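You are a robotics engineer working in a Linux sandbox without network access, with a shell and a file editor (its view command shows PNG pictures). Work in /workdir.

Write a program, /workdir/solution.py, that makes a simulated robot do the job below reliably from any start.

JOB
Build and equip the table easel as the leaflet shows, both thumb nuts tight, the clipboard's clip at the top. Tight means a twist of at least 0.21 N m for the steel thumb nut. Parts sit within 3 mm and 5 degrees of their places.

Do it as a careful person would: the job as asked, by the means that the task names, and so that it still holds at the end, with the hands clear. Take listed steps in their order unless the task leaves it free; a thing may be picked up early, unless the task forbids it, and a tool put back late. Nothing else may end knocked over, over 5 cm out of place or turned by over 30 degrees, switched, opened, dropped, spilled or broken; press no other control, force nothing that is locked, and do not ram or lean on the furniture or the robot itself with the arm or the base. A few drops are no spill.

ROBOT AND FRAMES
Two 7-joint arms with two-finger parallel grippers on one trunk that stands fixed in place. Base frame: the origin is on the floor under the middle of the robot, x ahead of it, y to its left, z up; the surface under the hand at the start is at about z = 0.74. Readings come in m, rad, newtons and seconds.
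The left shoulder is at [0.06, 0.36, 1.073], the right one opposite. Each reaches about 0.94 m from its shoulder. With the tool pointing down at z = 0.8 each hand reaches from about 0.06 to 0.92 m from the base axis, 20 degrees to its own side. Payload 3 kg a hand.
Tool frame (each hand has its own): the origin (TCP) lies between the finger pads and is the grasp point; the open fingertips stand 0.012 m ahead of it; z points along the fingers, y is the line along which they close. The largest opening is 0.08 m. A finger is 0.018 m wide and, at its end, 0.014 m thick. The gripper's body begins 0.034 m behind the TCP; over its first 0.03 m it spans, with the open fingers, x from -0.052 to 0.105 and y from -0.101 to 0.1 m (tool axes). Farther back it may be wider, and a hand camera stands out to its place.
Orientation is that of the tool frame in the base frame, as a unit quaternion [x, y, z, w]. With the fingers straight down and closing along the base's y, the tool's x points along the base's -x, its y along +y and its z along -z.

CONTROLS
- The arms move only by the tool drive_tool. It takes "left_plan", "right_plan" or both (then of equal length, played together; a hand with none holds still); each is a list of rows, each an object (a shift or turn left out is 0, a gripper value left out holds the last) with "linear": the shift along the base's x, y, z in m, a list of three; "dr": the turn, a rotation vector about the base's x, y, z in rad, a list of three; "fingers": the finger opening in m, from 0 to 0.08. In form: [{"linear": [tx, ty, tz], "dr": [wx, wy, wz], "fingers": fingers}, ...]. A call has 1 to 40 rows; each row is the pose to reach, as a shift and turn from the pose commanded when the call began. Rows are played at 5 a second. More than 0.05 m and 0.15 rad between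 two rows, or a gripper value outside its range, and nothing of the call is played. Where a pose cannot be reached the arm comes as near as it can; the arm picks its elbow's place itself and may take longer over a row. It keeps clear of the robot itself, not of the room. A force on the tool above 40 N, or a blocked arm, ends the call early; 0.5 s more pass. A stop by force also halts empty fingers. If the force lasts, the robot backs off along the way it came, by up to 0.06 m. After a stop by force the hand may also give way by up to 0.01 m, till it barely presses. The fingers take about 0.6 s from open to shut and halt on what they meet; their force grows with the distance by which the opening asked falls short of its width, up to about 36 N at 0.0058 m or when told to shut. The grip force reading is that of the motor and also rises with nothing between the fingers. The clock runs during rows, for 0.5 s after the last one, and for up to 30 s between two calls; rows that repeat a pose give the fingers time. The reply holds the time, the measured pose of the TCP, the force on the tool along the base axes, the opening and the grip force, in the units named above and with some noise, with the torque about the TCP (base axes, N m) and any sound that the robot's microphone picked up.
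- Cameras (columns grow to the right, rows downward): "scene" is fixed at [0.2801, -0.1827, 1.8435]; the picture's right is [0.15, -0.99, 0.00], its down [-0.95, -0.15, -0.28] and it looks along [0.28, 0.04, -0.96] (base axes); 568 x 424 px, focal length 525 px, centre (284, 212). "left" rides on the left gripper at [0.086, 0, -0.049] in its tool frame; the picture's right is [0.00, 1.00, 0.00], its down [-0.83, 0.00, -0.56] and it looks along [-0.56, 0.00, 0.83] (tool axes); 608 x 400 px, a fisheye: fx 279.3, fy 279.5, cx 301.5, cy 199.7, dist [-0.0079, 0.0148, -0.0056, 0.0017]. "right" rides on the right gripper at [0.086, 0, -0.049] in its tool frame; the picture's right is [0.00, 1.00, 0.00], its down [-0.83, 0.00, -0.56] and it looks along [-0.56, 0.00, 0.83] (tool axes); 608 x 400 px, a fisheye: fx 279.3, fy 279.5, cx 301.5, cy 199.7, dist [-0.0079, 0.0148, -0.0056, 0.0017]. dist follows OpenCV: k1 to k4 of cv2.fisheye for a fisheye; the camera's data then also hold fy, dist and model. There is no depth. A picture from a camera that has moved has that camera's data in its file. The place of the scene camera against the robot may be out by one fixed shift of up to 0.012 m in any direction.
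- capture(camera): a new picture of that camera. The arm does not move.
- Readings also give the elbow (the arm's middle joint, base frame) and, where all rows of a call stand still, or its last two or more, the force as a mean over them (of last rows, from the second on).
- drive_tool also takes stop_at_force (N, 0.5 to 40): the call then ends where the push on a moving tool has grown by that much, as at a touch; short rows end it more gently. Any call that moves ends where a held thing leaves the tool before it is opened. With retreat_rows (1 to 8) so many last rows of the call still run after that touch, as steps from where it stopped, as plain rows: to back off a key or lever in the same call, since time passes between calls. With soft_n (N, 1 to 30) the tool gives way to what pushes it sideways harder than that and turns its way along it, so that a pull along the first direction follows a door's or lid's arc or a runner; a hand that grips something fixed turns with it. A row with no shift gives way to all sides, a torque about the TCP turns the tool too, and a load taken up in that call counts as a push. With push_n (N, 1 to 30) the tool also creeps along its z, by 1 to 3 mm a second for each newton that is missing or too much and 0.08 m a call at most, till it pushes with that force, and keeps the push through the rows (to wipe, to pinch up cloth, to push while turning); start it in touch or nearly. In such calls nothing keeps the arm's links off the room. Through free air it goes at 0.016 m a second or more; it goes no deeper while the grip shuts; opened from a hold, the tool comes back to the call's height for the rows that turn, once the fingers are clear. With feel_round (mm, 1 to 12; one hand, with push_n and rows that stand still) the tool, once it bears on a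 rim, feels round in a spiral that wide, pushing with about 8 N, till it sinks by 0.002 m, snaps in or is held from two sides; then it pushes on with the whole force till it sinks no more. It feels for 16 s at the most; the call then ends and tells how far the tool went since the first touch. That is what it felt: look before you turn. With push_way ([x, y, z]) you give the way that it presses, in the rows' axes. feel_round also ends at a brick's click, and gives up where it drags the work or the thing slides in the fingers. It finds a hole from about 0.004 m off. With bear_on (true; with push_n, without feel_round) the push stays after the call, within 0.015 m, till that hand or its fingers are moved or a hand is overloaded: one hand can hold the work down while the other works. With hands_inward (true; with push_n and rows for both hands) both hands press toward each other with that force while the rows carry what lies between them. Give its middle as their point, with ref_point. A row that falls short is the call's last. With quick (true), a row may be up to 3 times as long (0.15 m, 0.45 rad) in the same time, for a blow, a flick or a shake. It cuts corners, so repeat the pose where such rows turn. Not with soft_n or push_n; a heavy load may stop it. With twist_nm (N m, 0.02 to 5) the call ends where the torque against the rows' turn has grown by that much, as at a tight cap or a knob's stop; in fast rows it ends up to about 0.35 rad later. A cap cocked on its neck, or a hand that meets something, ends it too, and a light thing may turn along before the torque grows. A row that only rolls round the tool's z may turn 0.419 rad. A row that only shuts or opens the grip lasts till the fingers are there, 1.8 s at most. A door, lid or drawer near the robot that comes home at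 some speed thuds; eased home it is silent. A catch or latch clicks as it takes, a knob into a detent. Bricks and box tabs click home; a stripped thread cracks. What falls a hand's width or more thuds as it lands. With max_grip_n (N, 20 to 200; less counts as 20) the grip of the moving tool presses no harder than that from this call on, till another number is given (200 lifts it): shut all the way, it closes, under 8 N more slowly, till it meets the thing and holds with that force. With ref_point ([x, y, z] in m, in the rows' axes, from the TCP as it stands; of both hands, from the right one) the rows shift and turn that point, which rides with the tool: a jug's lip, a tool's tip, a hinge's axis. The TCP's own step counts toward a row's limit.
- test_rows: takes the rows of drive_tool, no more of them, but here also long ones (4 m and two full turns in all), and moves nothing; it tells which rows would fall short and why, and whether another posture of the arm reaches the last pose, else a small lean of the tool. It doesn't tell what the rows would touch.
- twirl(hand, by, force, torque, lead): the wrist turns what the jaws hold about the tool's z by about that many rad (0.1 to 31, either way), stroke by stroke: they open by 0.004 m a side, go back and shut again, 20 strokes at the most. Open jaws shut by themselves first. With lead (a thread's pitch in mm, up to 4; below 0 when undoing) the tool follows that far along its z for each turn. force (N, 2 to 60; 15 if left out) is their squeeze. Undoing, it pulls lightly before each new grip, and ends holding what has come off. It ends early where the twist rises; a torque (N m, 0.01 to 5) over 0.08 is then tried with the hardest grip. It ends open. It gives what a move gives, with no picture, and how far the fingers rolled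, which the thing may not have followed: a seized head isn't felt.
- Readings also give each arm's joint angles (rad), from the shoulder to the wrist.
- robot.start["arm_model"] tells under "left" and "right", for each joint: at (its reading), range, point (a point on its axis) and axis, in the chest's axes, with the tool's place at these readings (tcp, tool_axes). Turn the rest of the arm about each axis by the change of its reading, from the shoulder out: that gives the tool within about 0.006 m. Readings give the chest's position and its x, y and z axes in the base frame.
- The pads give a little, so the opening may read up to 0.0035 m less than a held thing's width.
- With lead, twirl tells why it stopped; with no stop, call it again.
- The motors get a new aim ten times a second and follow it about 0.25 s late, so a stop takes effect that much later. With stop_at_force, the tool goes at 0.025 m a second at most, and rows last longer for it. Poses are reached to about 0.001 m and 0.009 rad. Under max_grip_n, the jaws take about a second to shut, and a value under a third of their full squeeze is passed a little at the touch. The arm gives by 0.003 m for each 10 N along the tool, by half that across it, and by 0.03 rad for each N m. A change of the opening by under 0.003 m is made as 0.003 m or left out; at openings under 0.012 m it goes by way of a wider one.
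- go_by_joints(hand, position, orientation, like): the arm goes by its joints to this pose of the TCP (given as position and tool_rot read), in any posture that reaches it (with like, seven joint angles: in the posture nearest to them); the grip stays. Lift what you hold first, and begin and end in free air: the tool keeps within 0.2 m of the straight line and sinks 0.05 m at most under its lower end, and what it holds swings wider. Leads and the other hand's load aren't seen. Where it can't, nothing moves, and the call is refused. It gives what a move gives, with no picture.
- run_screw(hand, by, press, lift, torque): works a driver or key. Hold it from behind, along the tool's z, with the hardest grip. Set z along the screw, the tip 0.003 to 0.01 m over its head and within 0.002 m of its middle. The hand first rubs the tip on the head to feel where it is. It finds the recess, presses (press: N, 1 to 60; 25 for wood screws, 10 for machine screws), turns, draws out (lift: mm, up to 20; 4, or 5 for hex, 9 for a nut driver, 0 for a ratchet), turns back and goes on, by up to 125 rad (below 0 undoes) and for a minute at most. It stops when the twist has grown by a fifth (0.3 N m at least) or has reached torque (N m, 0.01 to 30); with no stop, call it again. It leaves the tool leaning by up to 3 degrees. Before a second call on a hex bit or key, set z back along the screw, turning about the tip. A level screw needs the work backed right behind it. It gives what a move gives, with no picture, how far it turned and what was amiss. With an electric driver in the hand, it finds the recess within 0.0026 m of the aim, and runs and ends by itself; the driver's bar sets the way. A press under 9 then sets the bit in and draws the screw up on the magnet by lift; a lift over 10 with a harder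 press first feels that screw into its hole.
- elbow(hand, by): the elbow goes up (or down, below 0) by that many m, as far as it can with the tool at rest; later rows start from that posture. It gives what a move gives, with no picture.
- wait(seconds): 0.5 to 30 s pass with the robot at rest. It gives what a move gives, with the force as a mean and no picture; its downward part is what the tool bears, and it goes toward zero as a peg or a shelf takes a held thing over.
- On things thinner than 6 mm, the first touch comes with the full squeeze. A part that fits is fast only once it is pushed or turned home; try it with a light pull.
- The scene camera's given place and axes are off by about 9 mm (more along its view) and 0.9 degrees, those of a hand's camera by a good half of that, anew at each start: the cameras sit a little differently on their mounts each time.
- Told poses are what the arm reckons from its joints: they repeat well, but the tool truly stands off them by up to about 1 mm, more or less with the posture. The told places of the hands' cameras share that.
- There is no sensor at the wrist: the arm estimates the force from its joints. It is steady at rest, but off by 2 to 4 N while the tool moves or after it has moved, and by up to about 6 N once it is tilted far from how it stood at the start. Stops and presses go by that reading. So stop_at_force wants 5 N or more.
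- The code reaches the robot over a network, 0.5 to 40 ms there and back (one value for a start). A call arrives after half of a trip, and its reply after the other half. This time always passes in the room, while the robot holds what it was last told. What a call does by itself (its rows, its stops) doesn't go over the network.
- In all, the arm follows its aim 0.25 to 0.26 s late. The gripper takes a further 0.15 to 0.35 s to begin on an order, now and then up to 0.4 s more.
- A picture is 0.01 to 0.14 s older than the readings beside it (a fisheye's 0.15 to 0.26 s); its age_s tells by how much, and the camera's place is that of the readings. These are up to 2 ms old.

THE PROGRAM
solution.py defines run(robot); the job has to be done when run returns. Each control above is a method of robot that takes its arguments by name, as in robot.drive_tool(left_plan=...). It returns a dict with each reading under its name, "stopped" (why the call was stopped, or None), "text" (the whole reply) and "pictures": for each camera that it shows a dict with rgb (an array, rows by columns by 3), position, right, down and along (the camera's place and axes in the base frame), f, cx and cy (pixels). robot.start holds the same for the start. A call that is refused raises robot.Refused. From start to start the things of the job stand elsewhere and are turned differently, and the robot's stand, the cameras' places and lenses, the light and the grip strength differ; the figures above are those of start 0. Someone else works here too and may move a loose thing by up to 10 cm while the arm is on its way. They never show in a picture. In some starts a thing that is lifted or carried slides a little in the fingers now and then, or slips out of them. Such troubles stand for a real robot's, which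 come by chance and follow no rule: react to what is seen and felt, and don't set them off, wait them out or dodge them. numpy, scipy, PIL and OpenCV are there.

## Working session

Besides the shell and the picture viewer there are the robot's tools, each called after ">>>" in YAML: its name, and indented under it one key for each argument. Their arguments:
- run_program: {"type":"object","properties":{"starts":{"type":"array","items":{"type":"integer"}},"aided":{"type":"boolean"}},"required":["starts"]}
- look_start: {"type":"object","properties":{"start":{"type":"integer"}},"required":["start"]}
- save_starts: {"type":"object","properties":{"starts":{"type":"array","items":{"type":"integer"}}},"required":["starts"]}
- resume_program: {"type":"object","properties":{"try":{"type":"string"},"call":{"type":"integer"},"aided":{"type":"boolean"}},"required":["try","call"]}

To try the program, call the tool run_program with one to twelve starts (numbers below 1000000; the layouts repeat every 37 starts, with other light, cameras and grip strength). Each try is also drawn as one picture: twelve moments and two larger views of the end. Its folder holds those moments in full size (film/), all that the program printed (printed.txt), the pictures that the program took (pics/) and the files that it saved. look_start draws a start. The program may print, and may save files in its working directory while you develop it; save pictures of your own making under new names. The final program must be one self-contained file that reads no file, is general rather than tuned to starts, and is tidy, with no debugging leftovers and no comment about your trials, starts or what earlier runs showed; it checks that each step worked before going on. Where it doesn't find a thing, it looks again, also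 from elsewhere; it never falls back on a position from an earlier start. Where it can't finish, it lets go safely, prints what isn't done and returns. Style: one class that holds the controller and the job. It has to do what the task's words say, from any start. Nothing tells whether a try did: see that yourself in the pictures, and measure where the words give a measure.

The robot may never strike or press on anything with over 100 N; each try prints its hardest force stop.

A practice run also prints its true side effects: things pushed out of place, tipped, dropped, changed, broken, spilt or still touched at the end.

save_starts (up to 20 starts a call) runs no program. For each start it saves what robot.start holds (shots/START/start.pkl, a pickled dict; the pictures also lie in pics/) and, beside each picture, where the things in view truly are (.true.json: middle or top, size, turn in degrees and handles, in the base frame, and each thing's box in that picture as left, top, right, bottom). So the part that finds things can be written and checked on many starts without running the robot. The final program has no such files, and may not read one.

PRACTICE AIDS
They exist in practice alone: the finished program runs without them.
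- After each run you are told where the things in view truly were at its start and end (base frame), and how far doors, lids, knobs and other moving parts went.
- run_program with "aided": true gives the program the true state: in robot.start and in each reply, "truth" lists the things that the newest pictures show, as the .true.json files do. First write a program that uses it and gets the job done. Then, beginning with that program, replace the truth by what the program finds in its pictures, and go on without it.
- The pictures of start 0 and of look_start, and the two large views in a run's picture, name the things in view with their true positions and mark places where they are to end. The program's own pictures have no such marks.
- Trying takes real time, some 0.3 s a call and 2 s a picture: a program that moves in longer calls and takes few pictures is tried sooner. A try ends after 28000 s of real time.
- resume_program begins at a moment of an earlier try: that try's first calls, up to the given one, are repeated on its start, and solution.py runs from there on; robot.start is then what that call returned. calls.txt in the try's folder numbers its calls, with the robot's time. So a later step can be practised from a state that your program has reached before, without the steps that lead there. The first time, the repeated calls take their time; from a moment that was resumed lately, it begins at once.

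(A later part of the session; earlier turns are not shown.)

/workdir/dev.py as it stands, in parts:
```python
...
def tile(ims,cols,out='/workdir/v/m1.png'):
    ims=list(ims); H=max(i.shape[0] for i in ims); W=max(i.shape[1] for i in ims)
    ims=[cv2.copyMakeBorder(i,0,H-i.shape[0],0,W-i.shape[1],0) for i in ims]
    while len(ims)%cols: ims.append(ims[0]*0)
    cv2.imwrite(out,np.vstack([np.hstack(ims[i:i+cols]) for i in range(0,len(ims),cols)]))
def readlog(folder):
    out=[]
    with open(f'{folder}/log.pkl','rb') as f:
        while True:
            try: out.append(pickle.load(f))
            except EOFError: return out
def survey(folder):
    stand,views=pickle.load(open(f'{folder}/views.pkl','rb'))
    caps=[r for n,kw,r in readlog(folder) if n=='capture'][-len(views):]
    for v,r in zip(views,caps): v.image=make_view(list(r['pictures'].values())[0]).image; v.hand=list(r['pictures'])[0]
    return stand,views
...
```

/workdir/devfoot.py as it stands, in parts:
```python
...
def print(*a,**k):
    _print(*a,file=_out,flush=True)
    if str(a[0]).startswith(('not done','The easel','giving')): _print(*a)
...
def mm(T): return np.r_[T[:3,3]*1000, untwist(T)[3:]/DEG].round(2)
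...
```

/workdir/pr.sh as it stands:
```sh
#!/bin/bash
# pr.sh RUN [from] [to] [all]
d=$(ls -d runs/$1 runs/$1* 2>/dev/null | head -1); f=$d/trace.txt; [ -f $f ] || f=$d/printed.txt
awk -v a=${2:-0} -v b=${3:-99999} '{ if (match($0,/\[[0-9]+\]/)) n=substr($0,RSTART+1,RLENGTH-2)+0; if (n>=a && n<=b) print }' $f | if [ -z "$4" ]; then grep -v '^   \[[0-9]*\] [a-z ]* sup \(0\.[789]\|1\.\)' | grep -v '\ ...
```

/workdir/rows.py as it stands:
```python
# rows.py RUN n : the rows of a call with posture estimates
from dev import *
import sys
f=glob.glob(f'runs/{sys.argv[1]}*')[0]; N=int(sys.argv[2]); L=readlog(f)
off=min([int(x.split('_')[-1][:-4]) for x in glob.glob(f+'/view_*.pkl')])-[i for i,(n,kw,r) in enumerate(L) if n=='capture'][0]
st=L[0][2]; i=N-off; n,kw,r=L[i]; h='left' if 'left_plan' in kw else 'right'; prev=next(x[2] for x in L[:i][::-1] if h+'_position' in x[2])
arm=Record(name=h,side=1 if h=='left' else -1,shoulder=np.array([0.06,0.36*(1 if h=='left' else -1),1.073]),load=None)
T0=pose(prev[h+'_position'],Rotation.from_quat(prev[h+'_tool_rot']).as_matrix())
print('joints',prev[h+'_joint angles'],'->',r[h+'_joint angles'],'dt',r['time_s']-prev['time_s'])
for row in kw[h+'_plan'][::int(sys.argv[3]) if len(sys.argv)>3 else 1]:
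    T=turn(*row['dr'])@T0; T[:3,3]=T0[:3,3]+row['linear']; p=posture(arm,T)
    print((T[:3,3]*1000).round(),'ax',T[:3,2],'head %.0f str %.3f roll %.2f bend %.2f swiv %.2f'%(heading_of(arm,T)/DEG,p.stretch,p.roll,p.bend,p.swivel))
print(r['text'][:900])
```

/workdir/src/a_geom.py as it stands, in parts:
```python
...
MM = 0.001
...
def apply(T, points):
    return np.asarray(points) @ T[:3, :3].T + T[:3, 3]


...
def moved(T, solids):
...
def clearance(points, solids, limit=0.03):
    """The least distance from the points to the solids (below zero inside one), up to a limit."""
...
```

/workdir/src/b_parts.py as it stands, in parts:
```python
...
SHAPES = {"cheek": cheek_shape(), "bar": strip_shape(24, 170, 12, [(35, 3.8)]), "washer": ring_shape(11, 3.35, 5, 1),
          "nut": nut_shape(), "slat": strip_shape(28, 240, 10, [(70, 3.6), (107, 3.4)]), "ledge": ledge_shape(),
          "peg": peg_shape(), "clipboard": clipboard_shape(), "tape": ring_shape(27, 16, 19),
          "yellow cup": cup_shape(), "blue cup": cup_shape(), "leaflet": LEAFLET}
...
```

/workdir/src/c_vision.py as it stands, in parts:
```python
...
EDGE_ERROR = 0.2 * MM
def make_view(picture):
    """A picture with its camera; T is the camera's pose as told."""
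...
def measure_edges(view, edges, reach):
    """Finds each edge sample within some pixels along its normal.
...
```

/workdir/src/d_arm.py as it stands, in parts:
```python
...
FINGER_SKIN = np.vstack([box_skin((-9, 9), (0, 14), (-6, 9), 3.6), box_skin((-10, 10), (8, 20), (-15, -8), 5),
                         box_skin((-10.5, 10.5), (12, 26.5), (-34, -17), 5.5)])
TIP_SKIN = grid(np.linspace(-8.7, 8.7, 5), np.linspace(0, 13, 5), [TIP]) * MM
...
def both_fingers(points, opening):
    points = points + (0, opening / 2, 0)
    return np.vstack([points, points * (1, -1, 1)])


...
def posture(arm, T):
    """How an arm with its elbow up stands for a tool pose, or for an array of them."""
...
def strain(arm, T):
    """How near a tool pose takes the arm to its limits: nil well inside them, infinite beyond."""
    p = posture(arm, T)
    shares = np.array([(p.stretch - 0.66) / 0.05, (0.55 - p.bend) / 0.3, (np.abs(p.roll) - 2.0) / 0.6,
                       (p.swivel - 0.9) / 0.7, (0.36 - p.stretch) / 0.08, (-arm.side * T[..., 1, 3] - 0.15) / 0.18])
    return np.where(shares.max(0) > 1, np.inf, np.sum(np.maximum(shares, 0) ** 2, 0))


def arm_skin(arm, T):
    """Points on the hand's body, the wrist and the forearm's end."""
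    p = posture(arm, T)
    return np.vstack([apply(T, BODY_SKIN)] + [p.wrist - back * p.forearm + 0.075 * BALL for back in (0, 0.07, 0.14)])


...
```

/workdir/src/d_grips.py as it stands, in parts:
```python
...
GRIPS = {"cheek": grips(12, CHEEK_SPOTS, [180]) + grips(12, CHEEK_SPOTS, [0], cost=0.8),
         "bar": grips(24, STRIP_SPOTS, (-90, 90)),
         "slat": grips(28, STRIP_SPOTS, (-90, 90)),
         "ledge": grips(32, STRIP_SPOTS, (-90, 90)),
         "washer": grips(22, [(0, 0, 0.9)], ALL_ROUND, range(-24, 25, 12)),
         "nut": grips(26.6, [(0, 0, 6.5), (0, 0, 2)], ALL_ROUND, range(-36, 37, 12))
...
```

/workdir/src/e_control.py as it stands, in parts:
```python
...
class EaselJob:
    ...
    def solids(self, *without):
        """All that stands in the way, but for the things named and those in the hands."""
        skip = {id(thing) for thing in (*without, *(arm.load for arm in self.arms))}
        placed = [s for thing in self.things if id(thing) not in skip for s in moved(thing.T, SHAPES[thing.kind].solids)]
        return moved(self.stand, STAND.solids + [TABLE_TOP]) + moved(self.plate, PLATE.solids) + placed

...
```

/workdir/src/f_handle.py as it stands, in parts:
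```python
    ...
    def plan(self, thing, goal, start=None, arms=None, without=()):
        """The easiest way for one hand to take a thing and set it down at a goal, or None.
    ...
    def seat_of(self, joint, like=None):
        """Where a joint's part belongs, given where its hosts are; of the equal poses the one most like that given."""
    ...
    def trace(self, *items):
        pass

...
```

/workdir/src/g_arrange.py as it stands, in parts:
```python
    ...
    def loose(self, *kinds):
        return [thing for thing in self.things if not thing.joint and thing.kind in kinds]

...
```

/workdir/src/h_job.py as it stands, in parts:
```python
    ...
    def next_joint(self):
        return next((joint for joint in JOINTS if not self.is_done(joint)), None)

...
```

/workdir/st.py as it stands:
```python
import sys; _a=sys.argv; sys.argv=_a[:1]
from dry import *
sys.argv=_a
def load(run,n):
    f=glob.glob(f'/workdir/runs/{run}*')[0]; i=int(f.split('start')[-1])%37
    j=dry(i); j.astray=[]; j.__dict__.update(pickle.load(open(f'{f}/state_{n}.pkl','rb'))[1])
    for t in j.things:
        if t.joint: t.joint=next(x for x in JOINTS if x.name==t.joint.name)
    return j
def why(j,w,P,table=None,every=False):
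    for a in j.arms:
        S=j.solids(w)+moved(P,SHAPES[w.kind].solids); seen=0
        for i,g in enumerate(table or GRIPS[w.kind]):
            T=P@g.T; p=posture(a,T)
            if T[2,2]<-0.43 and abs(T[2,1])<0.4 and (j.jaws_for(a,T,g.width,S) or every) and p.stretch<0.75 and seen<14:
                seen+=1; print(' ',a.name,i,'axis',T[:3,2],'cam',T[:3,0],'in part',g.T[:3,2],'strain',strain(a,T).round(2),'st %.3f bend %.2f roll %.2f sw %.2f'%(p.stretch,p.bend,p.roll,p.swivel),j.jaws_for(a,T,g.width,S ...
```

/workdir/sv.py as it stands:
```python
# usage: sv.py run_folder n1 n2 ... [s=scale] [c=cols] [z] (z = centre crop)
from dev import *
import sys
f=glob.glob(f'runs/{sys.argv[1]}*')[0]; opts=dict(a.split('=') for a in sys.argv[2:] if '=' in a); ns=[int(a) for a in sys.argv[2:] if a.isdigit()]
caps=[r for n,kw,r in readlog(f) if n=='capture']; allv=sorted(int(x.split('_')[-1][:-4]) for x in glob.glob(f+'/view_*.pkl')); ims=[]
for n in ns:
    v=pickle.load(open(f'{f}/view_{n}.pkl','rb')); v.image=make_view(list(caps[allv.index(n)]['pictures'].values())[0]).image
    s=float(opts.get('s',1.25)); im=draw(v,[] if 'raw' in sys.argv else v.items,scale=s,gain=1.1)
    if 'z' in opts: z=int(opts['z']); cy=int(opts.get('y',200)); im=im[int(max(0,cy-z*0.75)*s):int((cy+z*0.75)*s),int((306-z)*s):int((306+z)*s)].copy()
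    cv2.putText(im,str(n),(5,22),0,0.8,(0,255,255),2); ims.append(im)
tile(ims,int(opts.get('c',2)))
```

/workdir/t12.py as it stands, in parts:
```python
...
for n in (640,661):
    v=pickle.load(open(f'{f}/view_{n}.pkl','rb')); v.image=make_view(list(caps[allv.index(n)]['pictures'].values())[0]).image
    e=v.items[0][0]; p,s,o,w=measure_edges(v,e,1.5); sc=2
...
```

```bash
cd /workdir; cat > ev.sh <<'E'
#!/bin/bash
# ev.sh RUN [from to]: main events
./pr.sh $1 ${2:-0} ${3:-99999} | grep "trouble\|shelve\|drag\|way \|felt\|SOUND\|giving\|REACH\|^== .*[kpre] TRUE\|^== .*nut" | sed 's/TRUE.*//; s/\[\[.*//; s/cpu=[0-9]* //; s/felt \(\[[^]]*\]\).*/felt \1/' | cut -c1-110 | uniq | tr '\n' ';' | sed 's/;== /; /g; s/  */ /g'; echo
E
chmod +x ev.sh; for s in 51 53 57; do echo "--- $s"; ./ev.sh 027_start$s; done
```

```text
--- 51
 [62] felt [ 0.31 2.55 -1.24 -0.6 -0. -0.71]; [66] t=167 left cheek ; [83] t=201 right cheek ; [83] way 25 [-120. -10. 0. 0. 0. 60.]; [83] shelve tape right [-179.17 203.83 -16. 0. 0. -0. ] [ 0. 0. 15.3 0. 0. 30. ]; [97] shelve washer right [-73.39 -0.19 0.1 0.07 -0.14 -0.51] [ 0. 0. 13.2 0. 0. 150. ]; [111] shelve nut right [-95.01 -33.31 0. 0.07 -0.14 -0.51] [ 0. 0. 18.8 0. 0. 105. ]; [125] shelve nut right [ -95.65 -105.31 -0.09 0.07 -0.14 -0.51] [ 0. 0. 18.8 0. 0. 105. ]; [188] t=379 clamp bar ; [212] t=422 left washer ; [233] t=468 right washer ;trouble: the nut isn't where it was; [357] t=743 left nut ; [491] t=1022 right nut ; [491] way 26 [0. 0. 0. 0. 0. 0.]; [521] way 2 [0. 0. 0. 0. 0. 0.]; [550] drive_tool stopped: REACH;trouble: the left hand didn't arrive: out of reach; [553] drive_tool stopped: REACH;trouble: the left hand didn't arrive: out of reach; [556] drive_tool stopped: REACH;trouble: the left hand didn't arrive: out of reach; [558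] shelve slat left [-70. 271. -6. 0. 0. -0.] [ -0.1 39.84 15.31 -13.75 -14.53 -89.35]; [574] drive_tool stopped: REACH;trouble: the left hand didn't arrive: out of reach; [577] drive_tool stopped: REACH;trouble: the left hand didn't arrive: out of reach; [580] drive_tool stopped: REACH;trouble: the left hand didn't arrive: out of reach; [582] shelve slat left [-70. 271. -6. 0. 0. -0.] [ -0.06 39.7 12.73 -13.99 -14.45 -89.09]; [598] drive_tool stopped: REACH;trouble: the left hand didn't arrive: out of reach; [601] drive_tool stopped: REACH;trouble: the left hand didn't arrive: out of reach;giving up: a step failed too often; [603] shelve slat left [-70. 271. -6. 0. 0. -0.] [ -0.04 40.5 12.65 -14.08 -14.56 -89.59];
--- 53
== [137] t=370 left cheek ; [149] felt [-0.77 0.09 -0.29 0.12 -0.11 -0.23]; [153] t=406 right cheek ; [153] way 12 [-40. -40. 0. 0. 0. 27.5]; [153] shelve washer right [-73.07 8.59 0.39 0.17 -0.28 0.02] [ 0. 0. 13.2 0. 0. 150. ]; [167] shelve nut left [-180.39 -85.39 -16. 0. 0. 0. ] [ 0. 0. 18.8 -0. -0. -150. ]; [217] t=533 clamp bar ; [232] t=572 left washer ; [246] t=601 right washer ; [354] t=868 left nut ;trouble: the nut isn't where it was; [476] t=1153 right nut ; [476] way 12 [0. 0. 0. 0. 0. 0.]; [500] way 2 [0. 0. 0. 0. 0. 0.]; [567] t=1304 ledge ; [595] shelve peg left [ -5.33 279.66 -9.33 -127.27 0.03 127.27] [ 8.98 0. 13.59 0. 105. 0. ];trouble: the top slat isn't seen in its place; [644] shelve peg right [ 64.68 -222.33 -9.33 69.3 69.27 -69.3 ] [ 11.51 -0.14 25.76 98.29 0.22 150.73];trouble: the top slat doesn't sit in its place; [702] shelve peg right [ -43.32 -222.33 -9.33 69.3 69.27 -69.3 ] [ 6.95 0. 16.85 0. 83. 0. ]; [722] shelve peg right [ -57.33 -236.32 -9.33 0.02 90. -0.02] [ 6.95 -0. 16.85 119.27 -0. 134.81];trouble: the clipboard isn't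 where it was;trouble: not found: clipboard; [1185] drive_tool stopped: REACH;trouble: the right hand didn't arrive: out of reach; [1227] drive_tool stopped: REACH;trouble: the right hand didn't arrive: out of reach; [1269] drive_tool stopped: REACH;trouble: the right hand didn't arrive: out of reach; [1311] drive_tool stopped: REACH;trouble: the right hand didn't arrive: out of reach;giving up: a step failed too often;
--- 57
 [69] felt [-1.79 0.05 -0.37 0.42 0.01 -0.27]; [73] t=169 left cheek ; [90] t=205 right cheek ; [106] t=240 clamp bar ; [123] t=277 left washer ; [123] drag washer left [0.01 0.02 0. ] [ 4.16 1.72 17.3 0. 0. 0. ]; [132] shelve washer left [-87.07 175.93 -16. 0. 0. -0. ] [ 0. 0. 13.2 0. 0. 0. ]; [161] felt [-1.41 0.4 -1.06 -0.04 0.04 0.47]; [165] t=370 right washer ; [270] t=625 left nut ; [375] t=877 right nut ; [425] t=975 ledge ;trouble: the peg isn't where it was;trouble: the right peg is out of reach wherever the plate stands;giving up: a step failed too often;
```

```bash
cd /workdir; python rows.py 027_start51 550 2 | cut -c1-330 | head -45; grep -a "out of reach" -m1 runs/027_start51/calls.txt; python - <<'E'
from dev import *
L=readlog('runs/027_start51'); r=L[550][2]
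print({k:v for k,v in r.items() if 'reach' in k})
E
```

```text
joints [2.721, -1.339, -2.162, 1.176, -0.778, 0.988, -1.145] -> [2.855, -1.712, -1.559, 1.196, -1.775, 1.079, -0.691] dt 7.300000000000182
[804. 175. 796.] ax [ 0.04 -0.31 -0.95] head -90 str 0.667 roll -0.87 bend 0.83 swiv 0.42
[803. 153. 819.] ax [ 0.08 -0.31 -0.95] head -91 str 0.658 roll -0.86 bend 0.77 swiv 0.42
[802. 130. 852.] ax [ 0.13 -0.31 -0.94] head -91 str 0.651 roll -0.83 bend 0.73 swiv 0.41
[801. 109. 855.] ax [ 0.18 -0.31 -0.93] head -92 str 0.647 roll -0.82 bend 0.66 swiv 0.42
[800.  89. 855.] ax [ 0.22 -0.31 -0.92] head -92 str 0.645 roll -0.81 bend 0.59 swiv 0.42
[799.  68. 855.] ax [ 0.26 -0.31 -0.91] head -92 str 0.643 roll -0.79 bend 0.52 swiv 0.41
[797.  47. 855.] ax [ 0.3  -0.31 -0.9 ] head -93 str 0.644 roll -0.76 bend 0.46 swiv 0.39
[796.  22. 855.] ax [ 0.31 -0.31 -0.9 ] head -93 str 0.651 roll -0.70 bend 0.47 swiv 0.35
[795.  -3. 855.] ax [ 0.31 -0.31 -0.9 ] head -93 str 0.659 roll -0.63 bend 0.47 swiv 0.32
[793. -30. 855.] ax [ 0.32 -0.31 -0.9 ] head -93 str 0.667 roll -0.57 bend 0.49 swiv 0.27
[792. -53. 852.] ax [ 0.32 -0.31 -0.89] head -93 str 0.677 roll -0.51 bend 0.50 swiv 0.24
[791. -73. 850.] ax [ 0.33 -0.31 -0.89] head -93 str 0.685 roll -0.47 bend 0.52 swiv 0.21
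[790. -87. 846.] ax [ 0.33 -0.31 -0.89] head -93 str 0.691 roll -0.43 bend 0.53 swiv 0.18
[790. -87. 846.] ax [ 0.33 -0.31 -0.89] head -93 str 0.691 roll -0.43 bend 0.53 swiv 0.18
time_s: 1113.9
left_position: [0.7943, -0.0119, 0.8542]
left_tool_rot: [0.706, 0.671, 0.008, 0.226]
left_wrist_force: [1.5, -3.3, 1.7]
left_moment: [0.43, 0.2, 0.18]
left_gripper_width: 0.0271
left_finger_force: 30.8
left_joint angles: [2.855, -1.712, -1.559, 1.196, -1.775, 1.079, -0.691]
left_elbow: [0.383, 0.3689, 1.029]
left hand out of reach, approached as far as the arm can: row 18 (row 18: joint 1, 2 at its end (1 is at the shoulder); short by 0.004 m and 0.0 rad)
right_position: [0.44, -0.5194, 1.0002]
right_tool_rot: [0.002, 1.0, -0.002, -0.002]
right_wrist_force: [0.1, 0.2, -0.6]
right_moment: [0.02, -0.1, -0.1]
right_gripper_width: 0.0362
right_finger_force: 0.1
right_joint angles: [-0.817, -0.34, 0.422, 2.601, 0.176, 0.862, -0.525]
right_elbow: [0.061, -0.3121, 1.3961]
left joints allow a turn about the tool's z of: [2.967, -2.618]
chest position: [0.0001, 0.0001, 1.073]
chest
{'left hand out of reach, approached as far as the arm can': 'row 18 (row 18: joint 1, 2 at its end (1 is at the shoulder); short by 0.004 m and 0.0 rad)'}
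```

```bash
cd /workdir; cat > t.py <<'E'
from dev import *
for f in sorted(glob.glob('runs/02[67]*')):
    L=readlog(f); s=f[5:]+' '
    for h in('left','right'):
        q=np.array([r[h+'_joint angles'] for n,kw,r in L if h+'_joint angles' in r]); idx=[i for i,(n,kw,r) in enumerate(L) if h+'_joint angles' in r]
        big=[i for i,x in zip(idx,q) if abs(x[0])>1.5 or abs(x[2])>1.5]
        s+=f'| {h} q1 {q[:,0].min():.1f}..{q[:,0].max():.1f} q3 {q[:,2].min():.1f}..{q[:,2].max():.1f} q5 {q[:,4].min():.1f}..{q[:,4].max():.1f} big {len(big)} {big[:1]}'
    print(s)
L=readlog('runs/027_start51'); last=None
for i,(n,kw,r) in enumerate(L[:552]):
    if 'left_plan' in kw:
        q=np.array(r['left_joint angles'])
        if last is None or np.abs(q-last)[[0,2]].max()>0.35: print(i,len(kw['left_plan']),np.array(r['left_position']),q,np.array(r['left_elbow'])); last=q
print(L[0][2]['arm_model']['left']['range'])
E
python t.py
```

```text
026_start0 | left q1 -2.2..0.5 q3 0.1..2.5 q5 -0.6..1.2 big 164 [42]| right q1 -2.6..0.7 q3 -0.3..2.5 q5 -0.8..1.3 big 74 [591]
026_start14 | left q1 -0.3..2.9 q3 -2.4..0.3 q5 -1.7..1.1 big 30 [579]| right q1 -1.1..0.5 q3 -0.3..1.0 q5 -1.0..0.3 big 0 []
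026_start16 | left q1 -0.8..0.9 q3 -0.6..0.9 q5 -1.0..0.2 big 0 []| right q1 -2.8..0.7 q3 -0.4..2.5 q5 -1.4..1.7 big 40 [905]
026_start20 | left q1 -0.6..0.8 q3 -0.4..0.5 q5 -0.6..0.2 big 0 []| right q1 -0.6..1.0 q3 -0.4..0.5 q5 -0.6..0.4 big 0 []
026_start6 | left q1 -1.1..0.5 q3 -0.5..0.8 q5 -0.9..0.3 big 0 []| right q1 -0.5..1.0 q3 -0.8..0.4 q5 -0.8..0.6 big 0 []
026_start9 | left q1 -2.2..0.8 q3 -0.2..1.9 q5 -1.6..0.6 big 296 [429]| right q1 -1.0..0.8 q3 -0.4..1.0 q5 -1.0..0.7 big 0 []
027_start38 | left q1 -2.6..0.6 q3 0.0..2.6 q5 -1.0..1.2 big 518 [99]| right q1 -0.4..1.2 q3 -0.9..0.5 q5 -0.7..0.6 big 0 []
027_start40 | left q1 -2.5..0.4 q3 0.1..2.5 q5 -1.1..0.6 big 71 [566]| right q1 -2.4..0.5 q3 -0.4..2.4 q5 -0.9..1.0 big 31 [643]
027_start43 | left q1 -1.0..0.8 q3 -0.8..0.8 q5 -1.1..0.7 big 0 []| right q1 -2.5..0.7 q3 -0.3..2.5 q5 -1.3..0.9 big 69 [84]
027_start51 | left q1 -0.3..2.9 q3 -2.2..0.3 q5 -1.8..0.8 big 48 [543]| right q1 -1.2..0.3 q3 -0.3..1.1 q5 -1.2..0.4 big 0 []
027_start53 | left q1 -2.6..0.6 q3 -0.1..2.5 q5 -1.1..1.5 big 25 [44]| right q1 -1.0..2.9 q3 -2.3..1.1 q5 -1.6..0.6 big 101 [1124]
027_start57 | left q1 -1.0..0.6 q3 -0.2..0.7 q5 -1.0..0.3 big 0 []| right q1 -1.0..0.5 q3 -0.3..1.0 q5 -0.9..0.3 big 0 []
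1 8 [0.46 0.2  1.06] [ 0.25 -0.34  0.12  2.47  0.05  1.01  0.09] [0.03 0.36 1.4 ]
8 8 [ 0.69 -0.13  0.84] [ 0.78  0.96 -0.13  1.31 -0.31  0.58  0.96] [0.28 0.15 1.19]
10 24 [0.44 0.52 1.  ] [ 0.17 -0.37 -0.57  2.6  -0.26  0.87 -0.2 ] [0.02 0.41 1.39]
24 8 [0.76 0.14 0.88] [ 0.45  0.8  -0.19  1.4   0.17  0.96  0.21] [0.32 0.25 1.24]
26 17 [0.44 0.52 1.  ] [ 0.15 -0.36 -0.55  2.6  -0.24  0.86 -0.21] [0.02 0.41 1.39]
38 16 [0.62 0.27 0.83] [ 0.08  0.44  0.08  2.17 -0.07  0.53 -1.35] [0.27 0.34 1.32]
42 16 [0.65 0.14 0.83] [ 0.54  0.58 -0.19  1.92  0.17  0.64  0.24] [0.28 0.25 1.29]
46 20 [ 0.66 -0.13  0.82] [ 0.48  0.99  0.3   1.28 -0.55  0.79 -2.14] [0.32 0.2  1.18]
48 27 [0.46 0.47 1.  ] [-0.24 -0.32 -0.03  2.62  0.    0.83 -0.52] [0.04 0.36 1.4 ]
178 27 [ 0.76 -0.05  0.83] [ 0.59  1.04 -0.1   1.14  0.1   0.76 -0.01] [0.33 0.19 1.16]
189 25 [0.44 0.52 1.  ] [ 0.15 -0.37 -0.55  2.6  -0.24  0.87 -0.21] [0.02 0.41 1.39]
221 40 [ 0.79 -0.06  0.83] [ 0.88  1.2  -0.58  1.07  0.76  0.64 -0.3 ] [0.3  0.14 1.12]
234 25 [0.44 0.52 1.  ] [ 0.67 -0.62 -1.05  2.57 -0.63  1.01  0.08] [-0.01  0.51  1.35]
543 22 [0.81 0.2  0.81] [ 2.7  -1.31 -2.16  1.2  -0.76  1.01 -1.15] [0.38 0.43 1.11]
550 28 [ 0.79 -0.01  0.85] [ 2.85 -1.71 -1.56  1.2  -1.77  1.08 -0.69] [0.38 0.37 1.03]
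[[-2.86234, 2.86234], [-1.72788, 1.72788], [-2.86234, 2.86234], [0.10472, 3.03687], [-2.86234, 2.86234], [-0.57596, 3.12414], [-3.64774, 2.07694]]
```

```bash
cd /workdir; ls runs/027_start51/film | head -20; python - <<'E'
from dev import *
ims=[cv2.resize(cv2.imread(sorted(glob.glob(f+'/film/*'))[-3]),(440,330)) for f in sorted(glob.glob('runs/02[67]*'))[:9]]
tile(ims,3)
E
```

```text
00_0s.png
01_44s.png
02_75s.png
03_124s.png
04_222s.png
05_278s.png
06_396s.png
07_489s.png
08_679s.png
09_936s.png
10_1044s.png
11_1210s.png
```

View /workdir/v/m1.png

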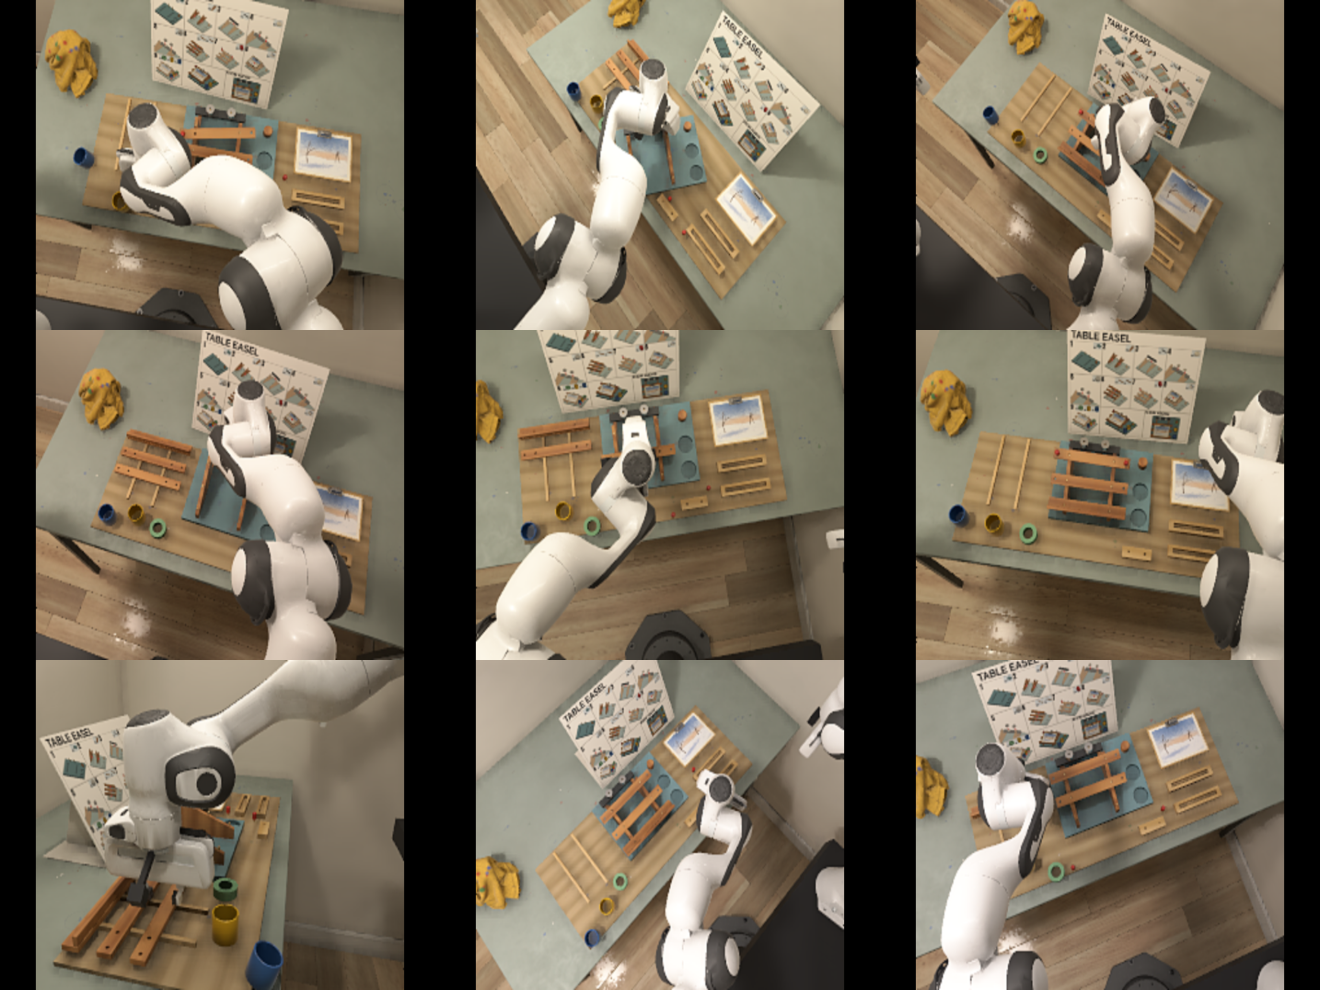

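```bash
cd /workdir; ./pr.sh 027_start53 740 1130 all | grep -v "tip \|step \|^ \[ *[-0-9]*\. " | grep -A14 -m1 "right peg TRUE" | cut -c1-130; ./pr.sh 027_start53 0 1320 all | grep "clipb" | cut -c1-120 | head -20;  cat > t.py <<'E'
from st import *
f=sorted(glob.glob('runs/027_start57/state_*.pkl'),key=lambda s:int(s.split('_')[-1][:-4]))[-1]; n=int(f.split('_')[-1][:-4])
j=load('027_start57',n); w=j.loose('peg')[0]; jt=j.next_joint(); seat=j.seat_of(jt)
print(n,mm(inv(j.stand)@w.T))
print('grippable',[bool(j.plan(w,w.T,arms=[a])) for a in j.arms],'servable',[bool(j.plan(w,seat,seat,[a])) for a in j.arms],'direct',bool(j.plan(w,seat)))
a=j.arms[1]; S=j.solids(w)+moved(w.T,SHAPES['peg'].solids)
for i,g in enumerate(GRIPS['peg']):
    T=w.T@g.T
    if T[2,2]<-0.9 and abs(T[2,1])<0.4 and T[0,0]<0:
        op=g.width+4*MM
        print(i,T[:3,2],T[:3,0],strain(a,T).round(2),posture(a,T).bend.round(2),'tip %.1f fing %.1f body %.1f'%(1000*clearance(apply(T,both_fingers(TIP_SKIN,op)),S),1000*clearance(apply(T,both_fingers(FINGER_SKIN,op)),S),1000*clearance(arm_skin(a,T),S)))
E
python t.py
```

```text
== [766] t=1710 cpu=257 right peg TRUE d=[ 1.8 -0.7 0.9] tilt 20 vs 20
 [768] easel sup 0.73 n 652 d [-0.6 0.02 0.25 -0.15 -0.09 -0.08] 
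 [768] ledge sup 0.81 n 143 d [-0.4 0.55 -0.26 0.27 0.06 -0.18] 
 [770] clipboard sup 0.57 n 161 d [ 0.24 -1.25 1.01 -0.05 0.34 -0.02] 
trouble: the clipboard isn't where it was
 [770] recover
 [775] closer clipboard sup 0.57 n 20 d [0. 0. 0. 0. 0. 0.] 
 [775] closer clipboard sup 0.51 n 139 d [-0. 0. -0. -0. 0. 0.] 
 [779] closer clipboard sup 0.41 n 60 d [ 0. 0. 0. -0. 0. 0.] 
 [781] closer clipboard sup 0.67 n 202 d [ 0. -0. 0. 0. 0. -0.] 
 [781] closer clipboard sup 0.66 n 400 d [-0. 0. -0. 0. 0. 0.] 
 [785] closer clipboard sup 0.59 n 182 d [ 0. 0. 0. -0. -0. -0.] 
 [785] closer clipboard sup 0.65 n 397 d [ 0. -0. 0. 0. 0. 0.] 
 [791] closer clipboard sup 0.66 n 199 d [-0. 0. 0. 0. 0. 0.] 
 [791] closer clipboard sup 0.67 n 407 d [0. 0. 0. 0. 0. 0.] 
 [770] clipboard sup 0.57 n 161 d [ 0.24 -1.25 1.01 -0.05 0.34 -0.02] 
trouble: the clipboard isn't where it was
 [775] closer clipboard sup 0.57 n 20 d [0. 0. 0. 0. 0. 0.] 
 [775] closer clipboard sup 0.51 n 139 d [-0. 0. -0. -0. 0. 0.] 
 [779] closer clipboard sup 0.41 n 60 d [ 0. 0. 0. -0. 0. 0.] 
 [781] closer clipboard sup 0.67 n 202 d [ 0. -0. 0. 0. 0. -0.] 
 [781] closer clipboard sup 0.66 n 400 d [-0. 0. -0. 0. 0. 0.] 
 [785] closer clipboard sup 0.59 n 182 d [ 0. 0. 0. -0. -0. -0.] 
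 [785] closer clipboard sup 0.65 n 397 d [ 0. -0. 0. 0. 0. 0.] 
 [791] closer clipboard sup 0.66 n 199 d [-0. 0. 0. 0. 0. 0.] 
 [791] closer clipboard sup 0.67 n 407 d [0. 0. 0. 0. 0. 0.] 
 [795] closer clipboard sup 0.63 n 193 d [-0. 0. -0. -0. -0. 0.] 
 [795] closer clipboard sup 0.67 n 406 d [ 0. 0. -0. 0. -0. 0.] 
 [799] closer clipboard sup 0.65 n 199 d [-0. 0. 0. 0. -0. 0.] 
 [799] closer clipboard sup 0.66 n 406 d [ 0. 0. 0. -0. -0. 0.] 
 [803] closer clipboard sup 0.66 n 203 d [ 0. 0. 0. 0. -0. 0.] 
 [803] closer clipboard sup 0.68 n 418 d [-0. -0. 0. 0. -0. -0.] 
 [843] closer clipboard sup 0.70 n 210 d [ 0. 0. 0. -0. 0. 0.] 
 [843] closer clipboard sup 0.65 n 395 d [ 0. 0. 0. 0. -0. -0.] 
 [847] closer clipboard sup 0.61 n 187 d [-0. 0. 0. 0. -0. -0.] 
460 [-154.5 -182.6   -8.   127.6   -0.   126.9]
grippable [False, False] servable [True, True] direct False
345 [-0.26  0.   -0.96] [-0.96  0.    0.26] 0.0 0.66 tip 0.5 fing 2.1 body -3.0
349 [-0.13  0.   -0.99] [-0.99  0.    0.13] 0.1 0.45 tip 1.6 fing 2.1 body -3.9
353 [-0.01  0.   -1.  ] [-1.    0.    0.01] 0.89 0.27 tip 2.6 fing 2.1 body -0.2
357 [ 0.12 -0.   -0.99] [-0.99  0.   -0.12] inf 0.08 tip 1.7 fing 2.1 body 5.1
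361 [ 0.25 -0.   -0.97] [-0.97  0.   -0.25] inf 0.14 tip 0.6 fing 2.1 body 11.9
365 [-0.26  0.   -0.96] [-0.96  0.    0.26] 0.0 0.67 tip 2.1 fing 2.1 body -3.2
369 [-0.13  0.   -0.99] [-0.99  0.    0.13] 0.09 0.46 tip 2.2 fing 2.1 body -2.8
373 [-0.01  0.   -1.  ] [-1.    0.    0.01] 0.86 0.27 tip 2.6 fing 2.1 body -1.0
377 [ 0.12 -0.   -0.99] [-0.99  0.   -0.12] inf 0.08 tip 2.2 fing 2.1 body 4.6
381 [ 0.25 -0.   -0.97] [-0.97  0.   -0.25] inf 0.14 tip 2.1 fing 2.1 body 11.7
```

```bash
cd /workdir; python sv.py 027_start53 770 781 s=1.6 z=210 y=190; cp v/m1.png v/m2.png; for r in runs/02[5-7]*; do grep -a "clipboard sup" $r/trace.txt $r/printed.txt 2>/dev/null | grep -v closer | head -3 | awk '{for(i=1;i<=NF;i++) if($i=="sup") printf "%s ",$(i+1)}'; echo -n "| "; done; sed -n 74,164p src/c_vision.py
```

```text
0.87 0.89 | 0.78 0.66 0.78 | | | | 0.78 0.87 | 0.59 0.64 0.63 | 0.83 0.83 0.81 | 0.84 0.84 0.78 | 0.85 0.85 0.77 | | 0.57 | |     """Pixels of edge samples, the unit normals there and the sign of the expected step in brightness."""
    pixels = project(view, edges[:, :3])
    along = unit(project(view, edges[:, :3] + 1e-5 * edges[:, 3:6]) - pixels)
    normals = along[:, ::-1] * (1, -1)
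    darker = np.sum((project(view, edges[:, :3] + 1e-5 * edges[:, 6:9]) - pixels) * normals, 1)
    return pixels, normals, -np.sign(darker.round(9))


def contrast(before, after, sign):
    """The size of a step between two colours (nil against the expected sign), and the level to weigh it by."""
    step = after - before
    grey = step.mean(-1)
    size = np.sqrt(grey ** 2 + 2 * np.sum((step - grey[..., None]) ** 2, -1))
    return size * (grey * sign >= 0), 0.5 * (after + before).mean(-1) + 40


def measure_edges(view, edges, reach):
    """Finds each edge sample within some pixels along its normal.

    Gives the points, how a shift of each moves it along that normal, the offsets found and weights.
    """
    pixels, normals, sign = edge_normals(view, edges)
    steps = np.arange(-np.ceil(reach) - 1.5, np.ceil(reach) + 1.6, 0.5)
    spots = pixels[:, None] + steps[:, None] * normals[:, None]
    sideways = (normals[:, ::-1] * (1, -1))[:, None]
    profile = sum(sample(view.image, spots + k * sideways) for k in (-1, 0, 1)) / 3
    size, level = contrast(profile[:, :-4], profile[:, 4:], sign[:, None])
    a, b, c = size[:, :-2], size[:, 1:-1], size[:, 2:]
    strength = b / level[:, 1:-1] * ((b >= a) & (b > c))
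    where = steps[3:-3]
    best = np.argmax(np.sqrt(strength) * np.exp(-0.5 * (where / reach) ** 2), 1)
    a, b, c, strength = (v[np.arange(len(best)), best] for v in (a, b, c, strength))
    offsets = where[best] + np.clip(0.25 * (c - a) / np.maximum(2 * b - a - c, 1e-9), -0.5, 0.5)
    weights = np.clip((strength - 0.025) / 0.1, 0, 1)
    points = edges[:, :3]
    slopes = np.stack([np.sum((project(view, points + 1e-6 * axis) - pixels) * normals, 1) for axis in np.eye(3)], 1)
    return points, slopes / 1e-6, offsets, weights


def jacobian(points, slopes, T):
    """How the edge offsets change with a twist in the frame T."""
    return np.c_[slopes @ T[:3, :3], np.cross(points - T[:3, 3], slopes) @ T[:3, :3]]


def solve(J, offsets, weights, error, spread, scale):
    """A robust least-squares step, with a prior that the sum of error and step be within the spread."""
    step = np.zeros(len(spread))
    for k in range(6):
        w = weights / (1 + ((offsets - J @ step) / (scale * max(1, 3 - k))) ** 2) / PIXEL_NOISE ** 2
        H = (J * spread).T @ (J * spread * w[:, None]) + np.eye(len(spread))
        step = spread * np.linalg.solve(H, (J * spread).T @ (w * offsets) - error / spread)
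    return step, np.sqrt(np.diag(inv(H))) * spread


def in_units(spread):
    """A spread given in millimetres and degrees, in metres and radians."""
    return np.maximum(np.array(spread, float), 1e-4) * np.repeat([MM, DEG], 3)


def fit(views, model, T, spread, others=(), reaches=(5, 3, 2, 1.5), prior=None):
    """Refines a pose on the model's edges, each of which may be a little off.

    The spread is the prior's, in mm and degrees about the model's axes.  The pose is that which the
    first view sees; the other views may be a little out of place.
    """
    prior = T if prior is None else prior
    spread = np.r_[in_units(spread), np.full(3 * len(views) - 3, VIEW_ERROR)]
    slips = np.zeros((len(views), 3))
    result = Record(T=T, support=0.0, count=0, doubt=spread[:6])
    for reach in reaches:
        rows = []
        for i, view in enumerate(views):
            seen_at = pose(slips[i]) @ T
            edges = visible_edges(view, model, seen_at, others)
            if len(edges):
                points, slopes, offsets, weights = measure_edges(view, edges, reach)
                J = np.c_[jacobian(points, slopes, seen_at), np.kron(np.eye(len(views))[i, 1:], slopes)]
                rows.append((J, offsets, weights, norm(slopes, axis=1), edges[:, 9] + 1j * i))
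        if not rows:
            return result
        J, offsets, weights, scales, labels = (np.concatenate(column) for column in zip(*rows))
        own = (labels[:, None] == np.unique(labels)) * scales[:, None]
        error = np.r_[untwist(inv(prior) @ T), slips[1:].ravel(), np.zeros(own.shape[1])]
        step, doubt = solve(np.c_[J, own], offsets, weights, error, np.r_[spread, np.full(own.shape[1], EDGE_ERROR)], max(0.4, reach / 4))
        step = step[:len(spread)]
        T = T @ twist(step[:6])
        slips[1:] += step[6:].reshape(-1, 3)
        agree = (np.abs(offsets - J @ step) < np.hypot(0.7, 1.5 * EDGE_ERROR * scales)) * np.minimum(1, 3 * weights)
        result = Record(T=T, support=agree.mean(), count=agree.sum(), doubt=doubt[:6])
    return result
```

View /workdir/v/m2.png

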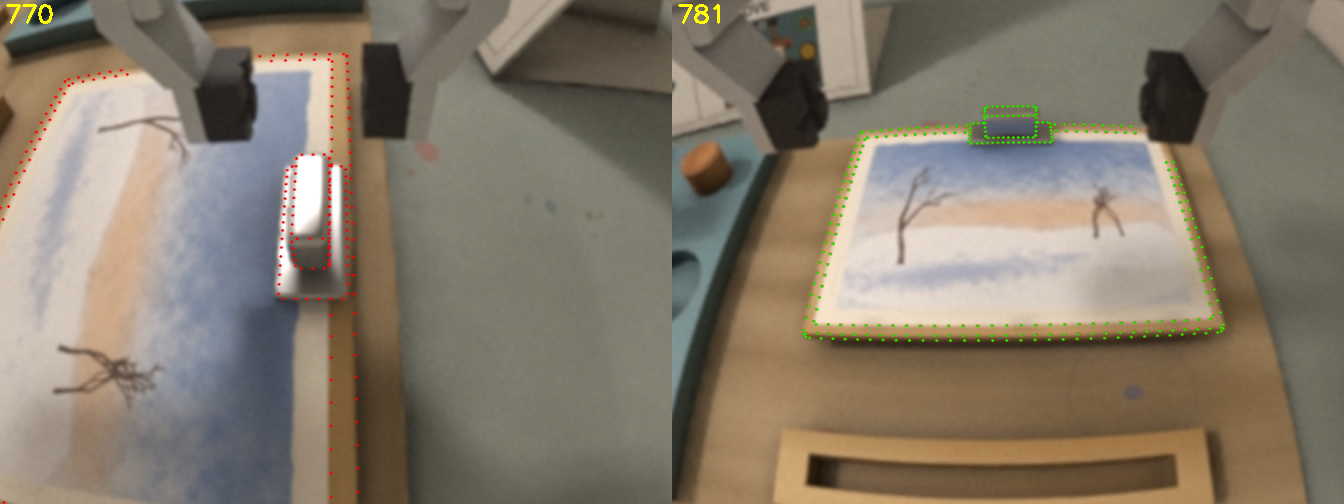

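```bash
cd /workdir; cat > stats.py <<'E'
import glob,re,collections,numpy as np,sys
D=collections.defaultdict(list)
for f in sorted(glob.glob('runs/'+sys.argv[1]+'*/trace.txt')):
    load=None
    for l in open(f,errors='ignore'):
        m=re.match(r'\s+\[(\d+)\] ([a-z ]+?) +sup ([\d.]+) n (\d+)',l)
        if m:
            k=m[2]
            if k not in('load','easel','tip','slat') and not k.startswith('closer'): load=k
            if k=='slat' and load not in('peg',): load=k
            if k=='load': k='load '+str(load)
            D[k].append((float(m[3]),f.split('/')[1][4:],m[1]))
for k,v in sorted(D.items()):
    s=np.array([x[0] for x in v]); v.sort()
    print(f'{k:18s} n={len(s):4d} med {np.median(s):.2f} p5 {np.percentile(s,5):.2f} low',' '.join(f'{a}@{b[5:]}:{c}' for a,b,c in v[:6]))
E
python stats.py '02[67]'; cat > t.py <<'E'
from dev import *
import collections
M=SHAPES['clipboard']; labs=np.unique(M.edges[:,9]); acc=collections.defaultdict(list)
for f in sorted(glob.glob('runs/02[67]*')):
    ns=[int(m) for m in __import__('re').findall(r'\[(\d+)\] (?:closer )?clipboard +sup',open(f+'/trace.txt',errors='ignore').read())][:5]
    if not ns: continue
    caps=[r for n,kw,r in readlog(f) if n=='capture']; allv=sorted(int(x.split('_')[-1][:-4]) for x in glob.glob(f+'/view_*.pkl'))
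    for n in set(ns):
        v=pickle.load(open(f'{f}/view_{n}.pkl','rb')); v.image=make_view(list(caps[allv.index(n)]['pictures'].values())[0]).image
        for e,_ in v.items:
            if set(e[:,9])<=set(labs) and len(e):
                p,sl,off,w=measure_edges(v,e,1.5); ag=(np.abs(off)<np.hypot(0.7,1.5*EDGE_ERROR*norm(sl,axis=1)))*np.minimum(1,3*w)
                for l in set(e[:,9]): acc[l].append((ag[e[:,9]==l].mean(),(e[:,9]==l).sum()))
for l in labs:
    e=M.edges[M.edges[:,9]==l]
    if acc[l]: a=np.array(acc[l]); print((e[0,:3]*1000).round(),(e[-1,:3]*1000).round(),'views',len(a),'n %.0f agree %.2f'%(a[:,1].mean(),a[:,0].mean()))
E
python t.py
```

```text
bar                n=  14 med 0.97 p5 0.94 low 0.91@38:204 0.96@40:161 0.96@43:203 0.97@38:187 0.97@43:189 0.97@51:188
blue cup           n=   9 med 0.90 p5 0.77 low 0.73@40:678 0.83@43:757 0.84@38:830 0.89@43:754 0.9@40:660 0.91@43:732
cheek              n= 106 med 0.92 p5 0.79 low 0.71@38:581 0.75@43:583 0.76@40:496 0.77@53:137 0.78@53:153 0.79@38:577
clipboard          n=  10 med 0.83 p5 0.66 low 0.57@53:770 0.77@43:757 0.78@40:678 0.81@38:832 0.83@38:746 0.83@38:764
closer blue cup    n=  12 med 0.93 p5 0.87 low 0.84@38:46 0.9@43:41 0.91@43:41 0.91@57:49 0.92@40:49 0.92@57:49
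closer clipboard   n= 165 med 0.65 p5 0.60 low 0.27@53:1045 0.41@53:779 0.48@53:1063 0.51@53:775 0.57@53:1073 0.57@53:775
closer ledge       n=  10 med 0.86 p5 0.34 low 0.29@43:568 0.4@43:564 0.67@43:568 0.76@43:564 0.86@38:598 0.86@40:483
closer nut         n=  35 med 0.87 p5 0.36 low 0.11@53:54 0.33@53:58 0.38@53:115 0.47@53:62 0.48@53:87 0.54@53:94
closer peg         n=  22 med 0.90 p5 0.77 low 0.76@57:458 0.77@53:668 0.78@53:668 0.8@57:458 0.82@53:720 0.82@53:739
closer slat        n=   2 med 0.72 p5 0.71 low 0.71@53:664 0.74@53:664
closer tape        n=   2 med 0.96 p5 0.96 low 0.96@38:771 0.97@38:771
closer washer      n=   4 med 1.00 p5 0.98 low 0.98@57:35 1.0@40:33 1.0@40:33 1.0@57:35
closer yellow cup  n=  12 med 0.95 p5 0.86 low 0.85@43:37 0.86@57:30 0.89@57:30 0.91@43:37 0.93@51:41 0.95@53:36
easel              n= 710 med 0.77 p5 0.64 low 0.51@51:198 0.57@53:641 0.58@53:257 0.58@53:654 0.59@51:200 0.59@51:212
ledge              n=  20 med 0.86 p5 0.28 low 0.0@43:643 0.29@38:593 0.34@43:559 0.37@40:478 0.81@53:768 0.84@38:586
load bar           n=  27 med 0.96 p5 0.92 low 0.91@38:192 0.92@53:214 0.93@38:177 0.93@38:196 0.94@51:179 0.95@38:179
load blue cup      n=  15 med 0.94 p5 0.85 low 0.84@38:825 0.85@38:818 0.85@40:665 0.86@38:821 0.87@43:737 0.88@38:823
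load cheek         n=  87 med 0.95 p5 0.80 low 0.73@53:146 0.76@53:150 0.78@40:494 0.79@40:498 0.8@40:496 0.8@53:129
load clipboard     n=  14 med 0.83 p5 0.74 low 0.73@40:600 0.74@40:602 0.74@40:605 0.75@38:751 0.78@43:650 0.78@43:661
load ledge         n=   5 med 0.93 p5 0.90 low 0.9@40:492 0.92@53:560 0.93@38:607 0.94@57:416 0.96@43:581
load nut           n=  75 med 0.93 p5 0.84 low 0.82@40:113 0.82@40:201 0.82@51:134 0.83@51:132 0.84@40:199 0.84@40:203
load peg           n=  67 med 0.88 p5 0.73 low 0.6@53:647 0.66@53:750 0.72@53:643 0.72@53:752 0.76@53:626 0.76@53:633
load slat          n=  24 med 0.93 p5 0.88 low 0.87@51:605 0.88@51:549 0.89@51:597 0.9@51:582 0.9@51:600 0.9@51:603
load tape          n=  18 med 0.95 p5 0.87 low 0.87@38:789 0.87@43:694 0.88@43:689 0.88@51:90 0.91@51:92 0.92@40:616
load washer        n=  62 med 0.95 p5 0.86 low 0.66@57:120 0.67@53:229 0.76@53:227 0.86@51:226 0.86@53:162 0.87@51:204
load yellow cup    n=  15 med 0.79 p5 0.74 low 0.73@38:799 0.75@38:802 0.75@40:654 0.75@43:722 0.77@43:726 0.78@38:808
nut                n= 280 med 0.92 p5 0.81 low 0.09@51:236 0.26@38:254 0.51@53:356 0.75@51:296 0.76@51:336 0.77@51:276
peg                n=  40 med 0.85 p5 0.75 low 0.19@57:453 0.68@53:766 0.75@43:590 0.77@40:565 0.78@40:568 0.79@53:743
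slat               n=  70 med 0.89 p5 0.77 low 0.3@53:641 0.41@38:667 0.72@40:511 0.76@53:654 0.78@38:624 0.79@40:575
tape               n=  14 med 0.98 p5 0.60 low 0.14@38:766 0.85@40:678 0.87@43:757 0.89@38:830 0.94@40:626 0.94@43:699
tip                n=  70 med 0.88 p5 0.76 low 0.25@53:639 0.26@40:529 0.65@40:537 0.76@40:581 0.77@40:587 0.78@40:579
washer             n=  44 med 0.98 p5 0.89 low 0.83@57:127 0.88@43:102 0.89@57:165 0.9@38:105 0.93@43:235 0.94@43:219
yellow cup         n=  14 med 0.94 p5 0.78 low 0.76@38:830 0.79@40:678 0.85@40:657 0.88@38:794 0.91@43:757 0.94@43:714Traceback (most recent call last):
  File "/workdir/t.py", line 5, in <module>
    ns=[int(m) for m in __import__('re').findall(r'\[(\d+)\] (?:closer )?clipboard +sup',open(f+'/trace.txt',errors='ignore').read())][:5]
                                                                                         ~~~~^^^^^^^^^^^^^^^^^^^^^^^^^^^^^^^^
FileNotFoundError: [Errno 2] No such file or directory: 'runs/026_start0/trace.txt'
```

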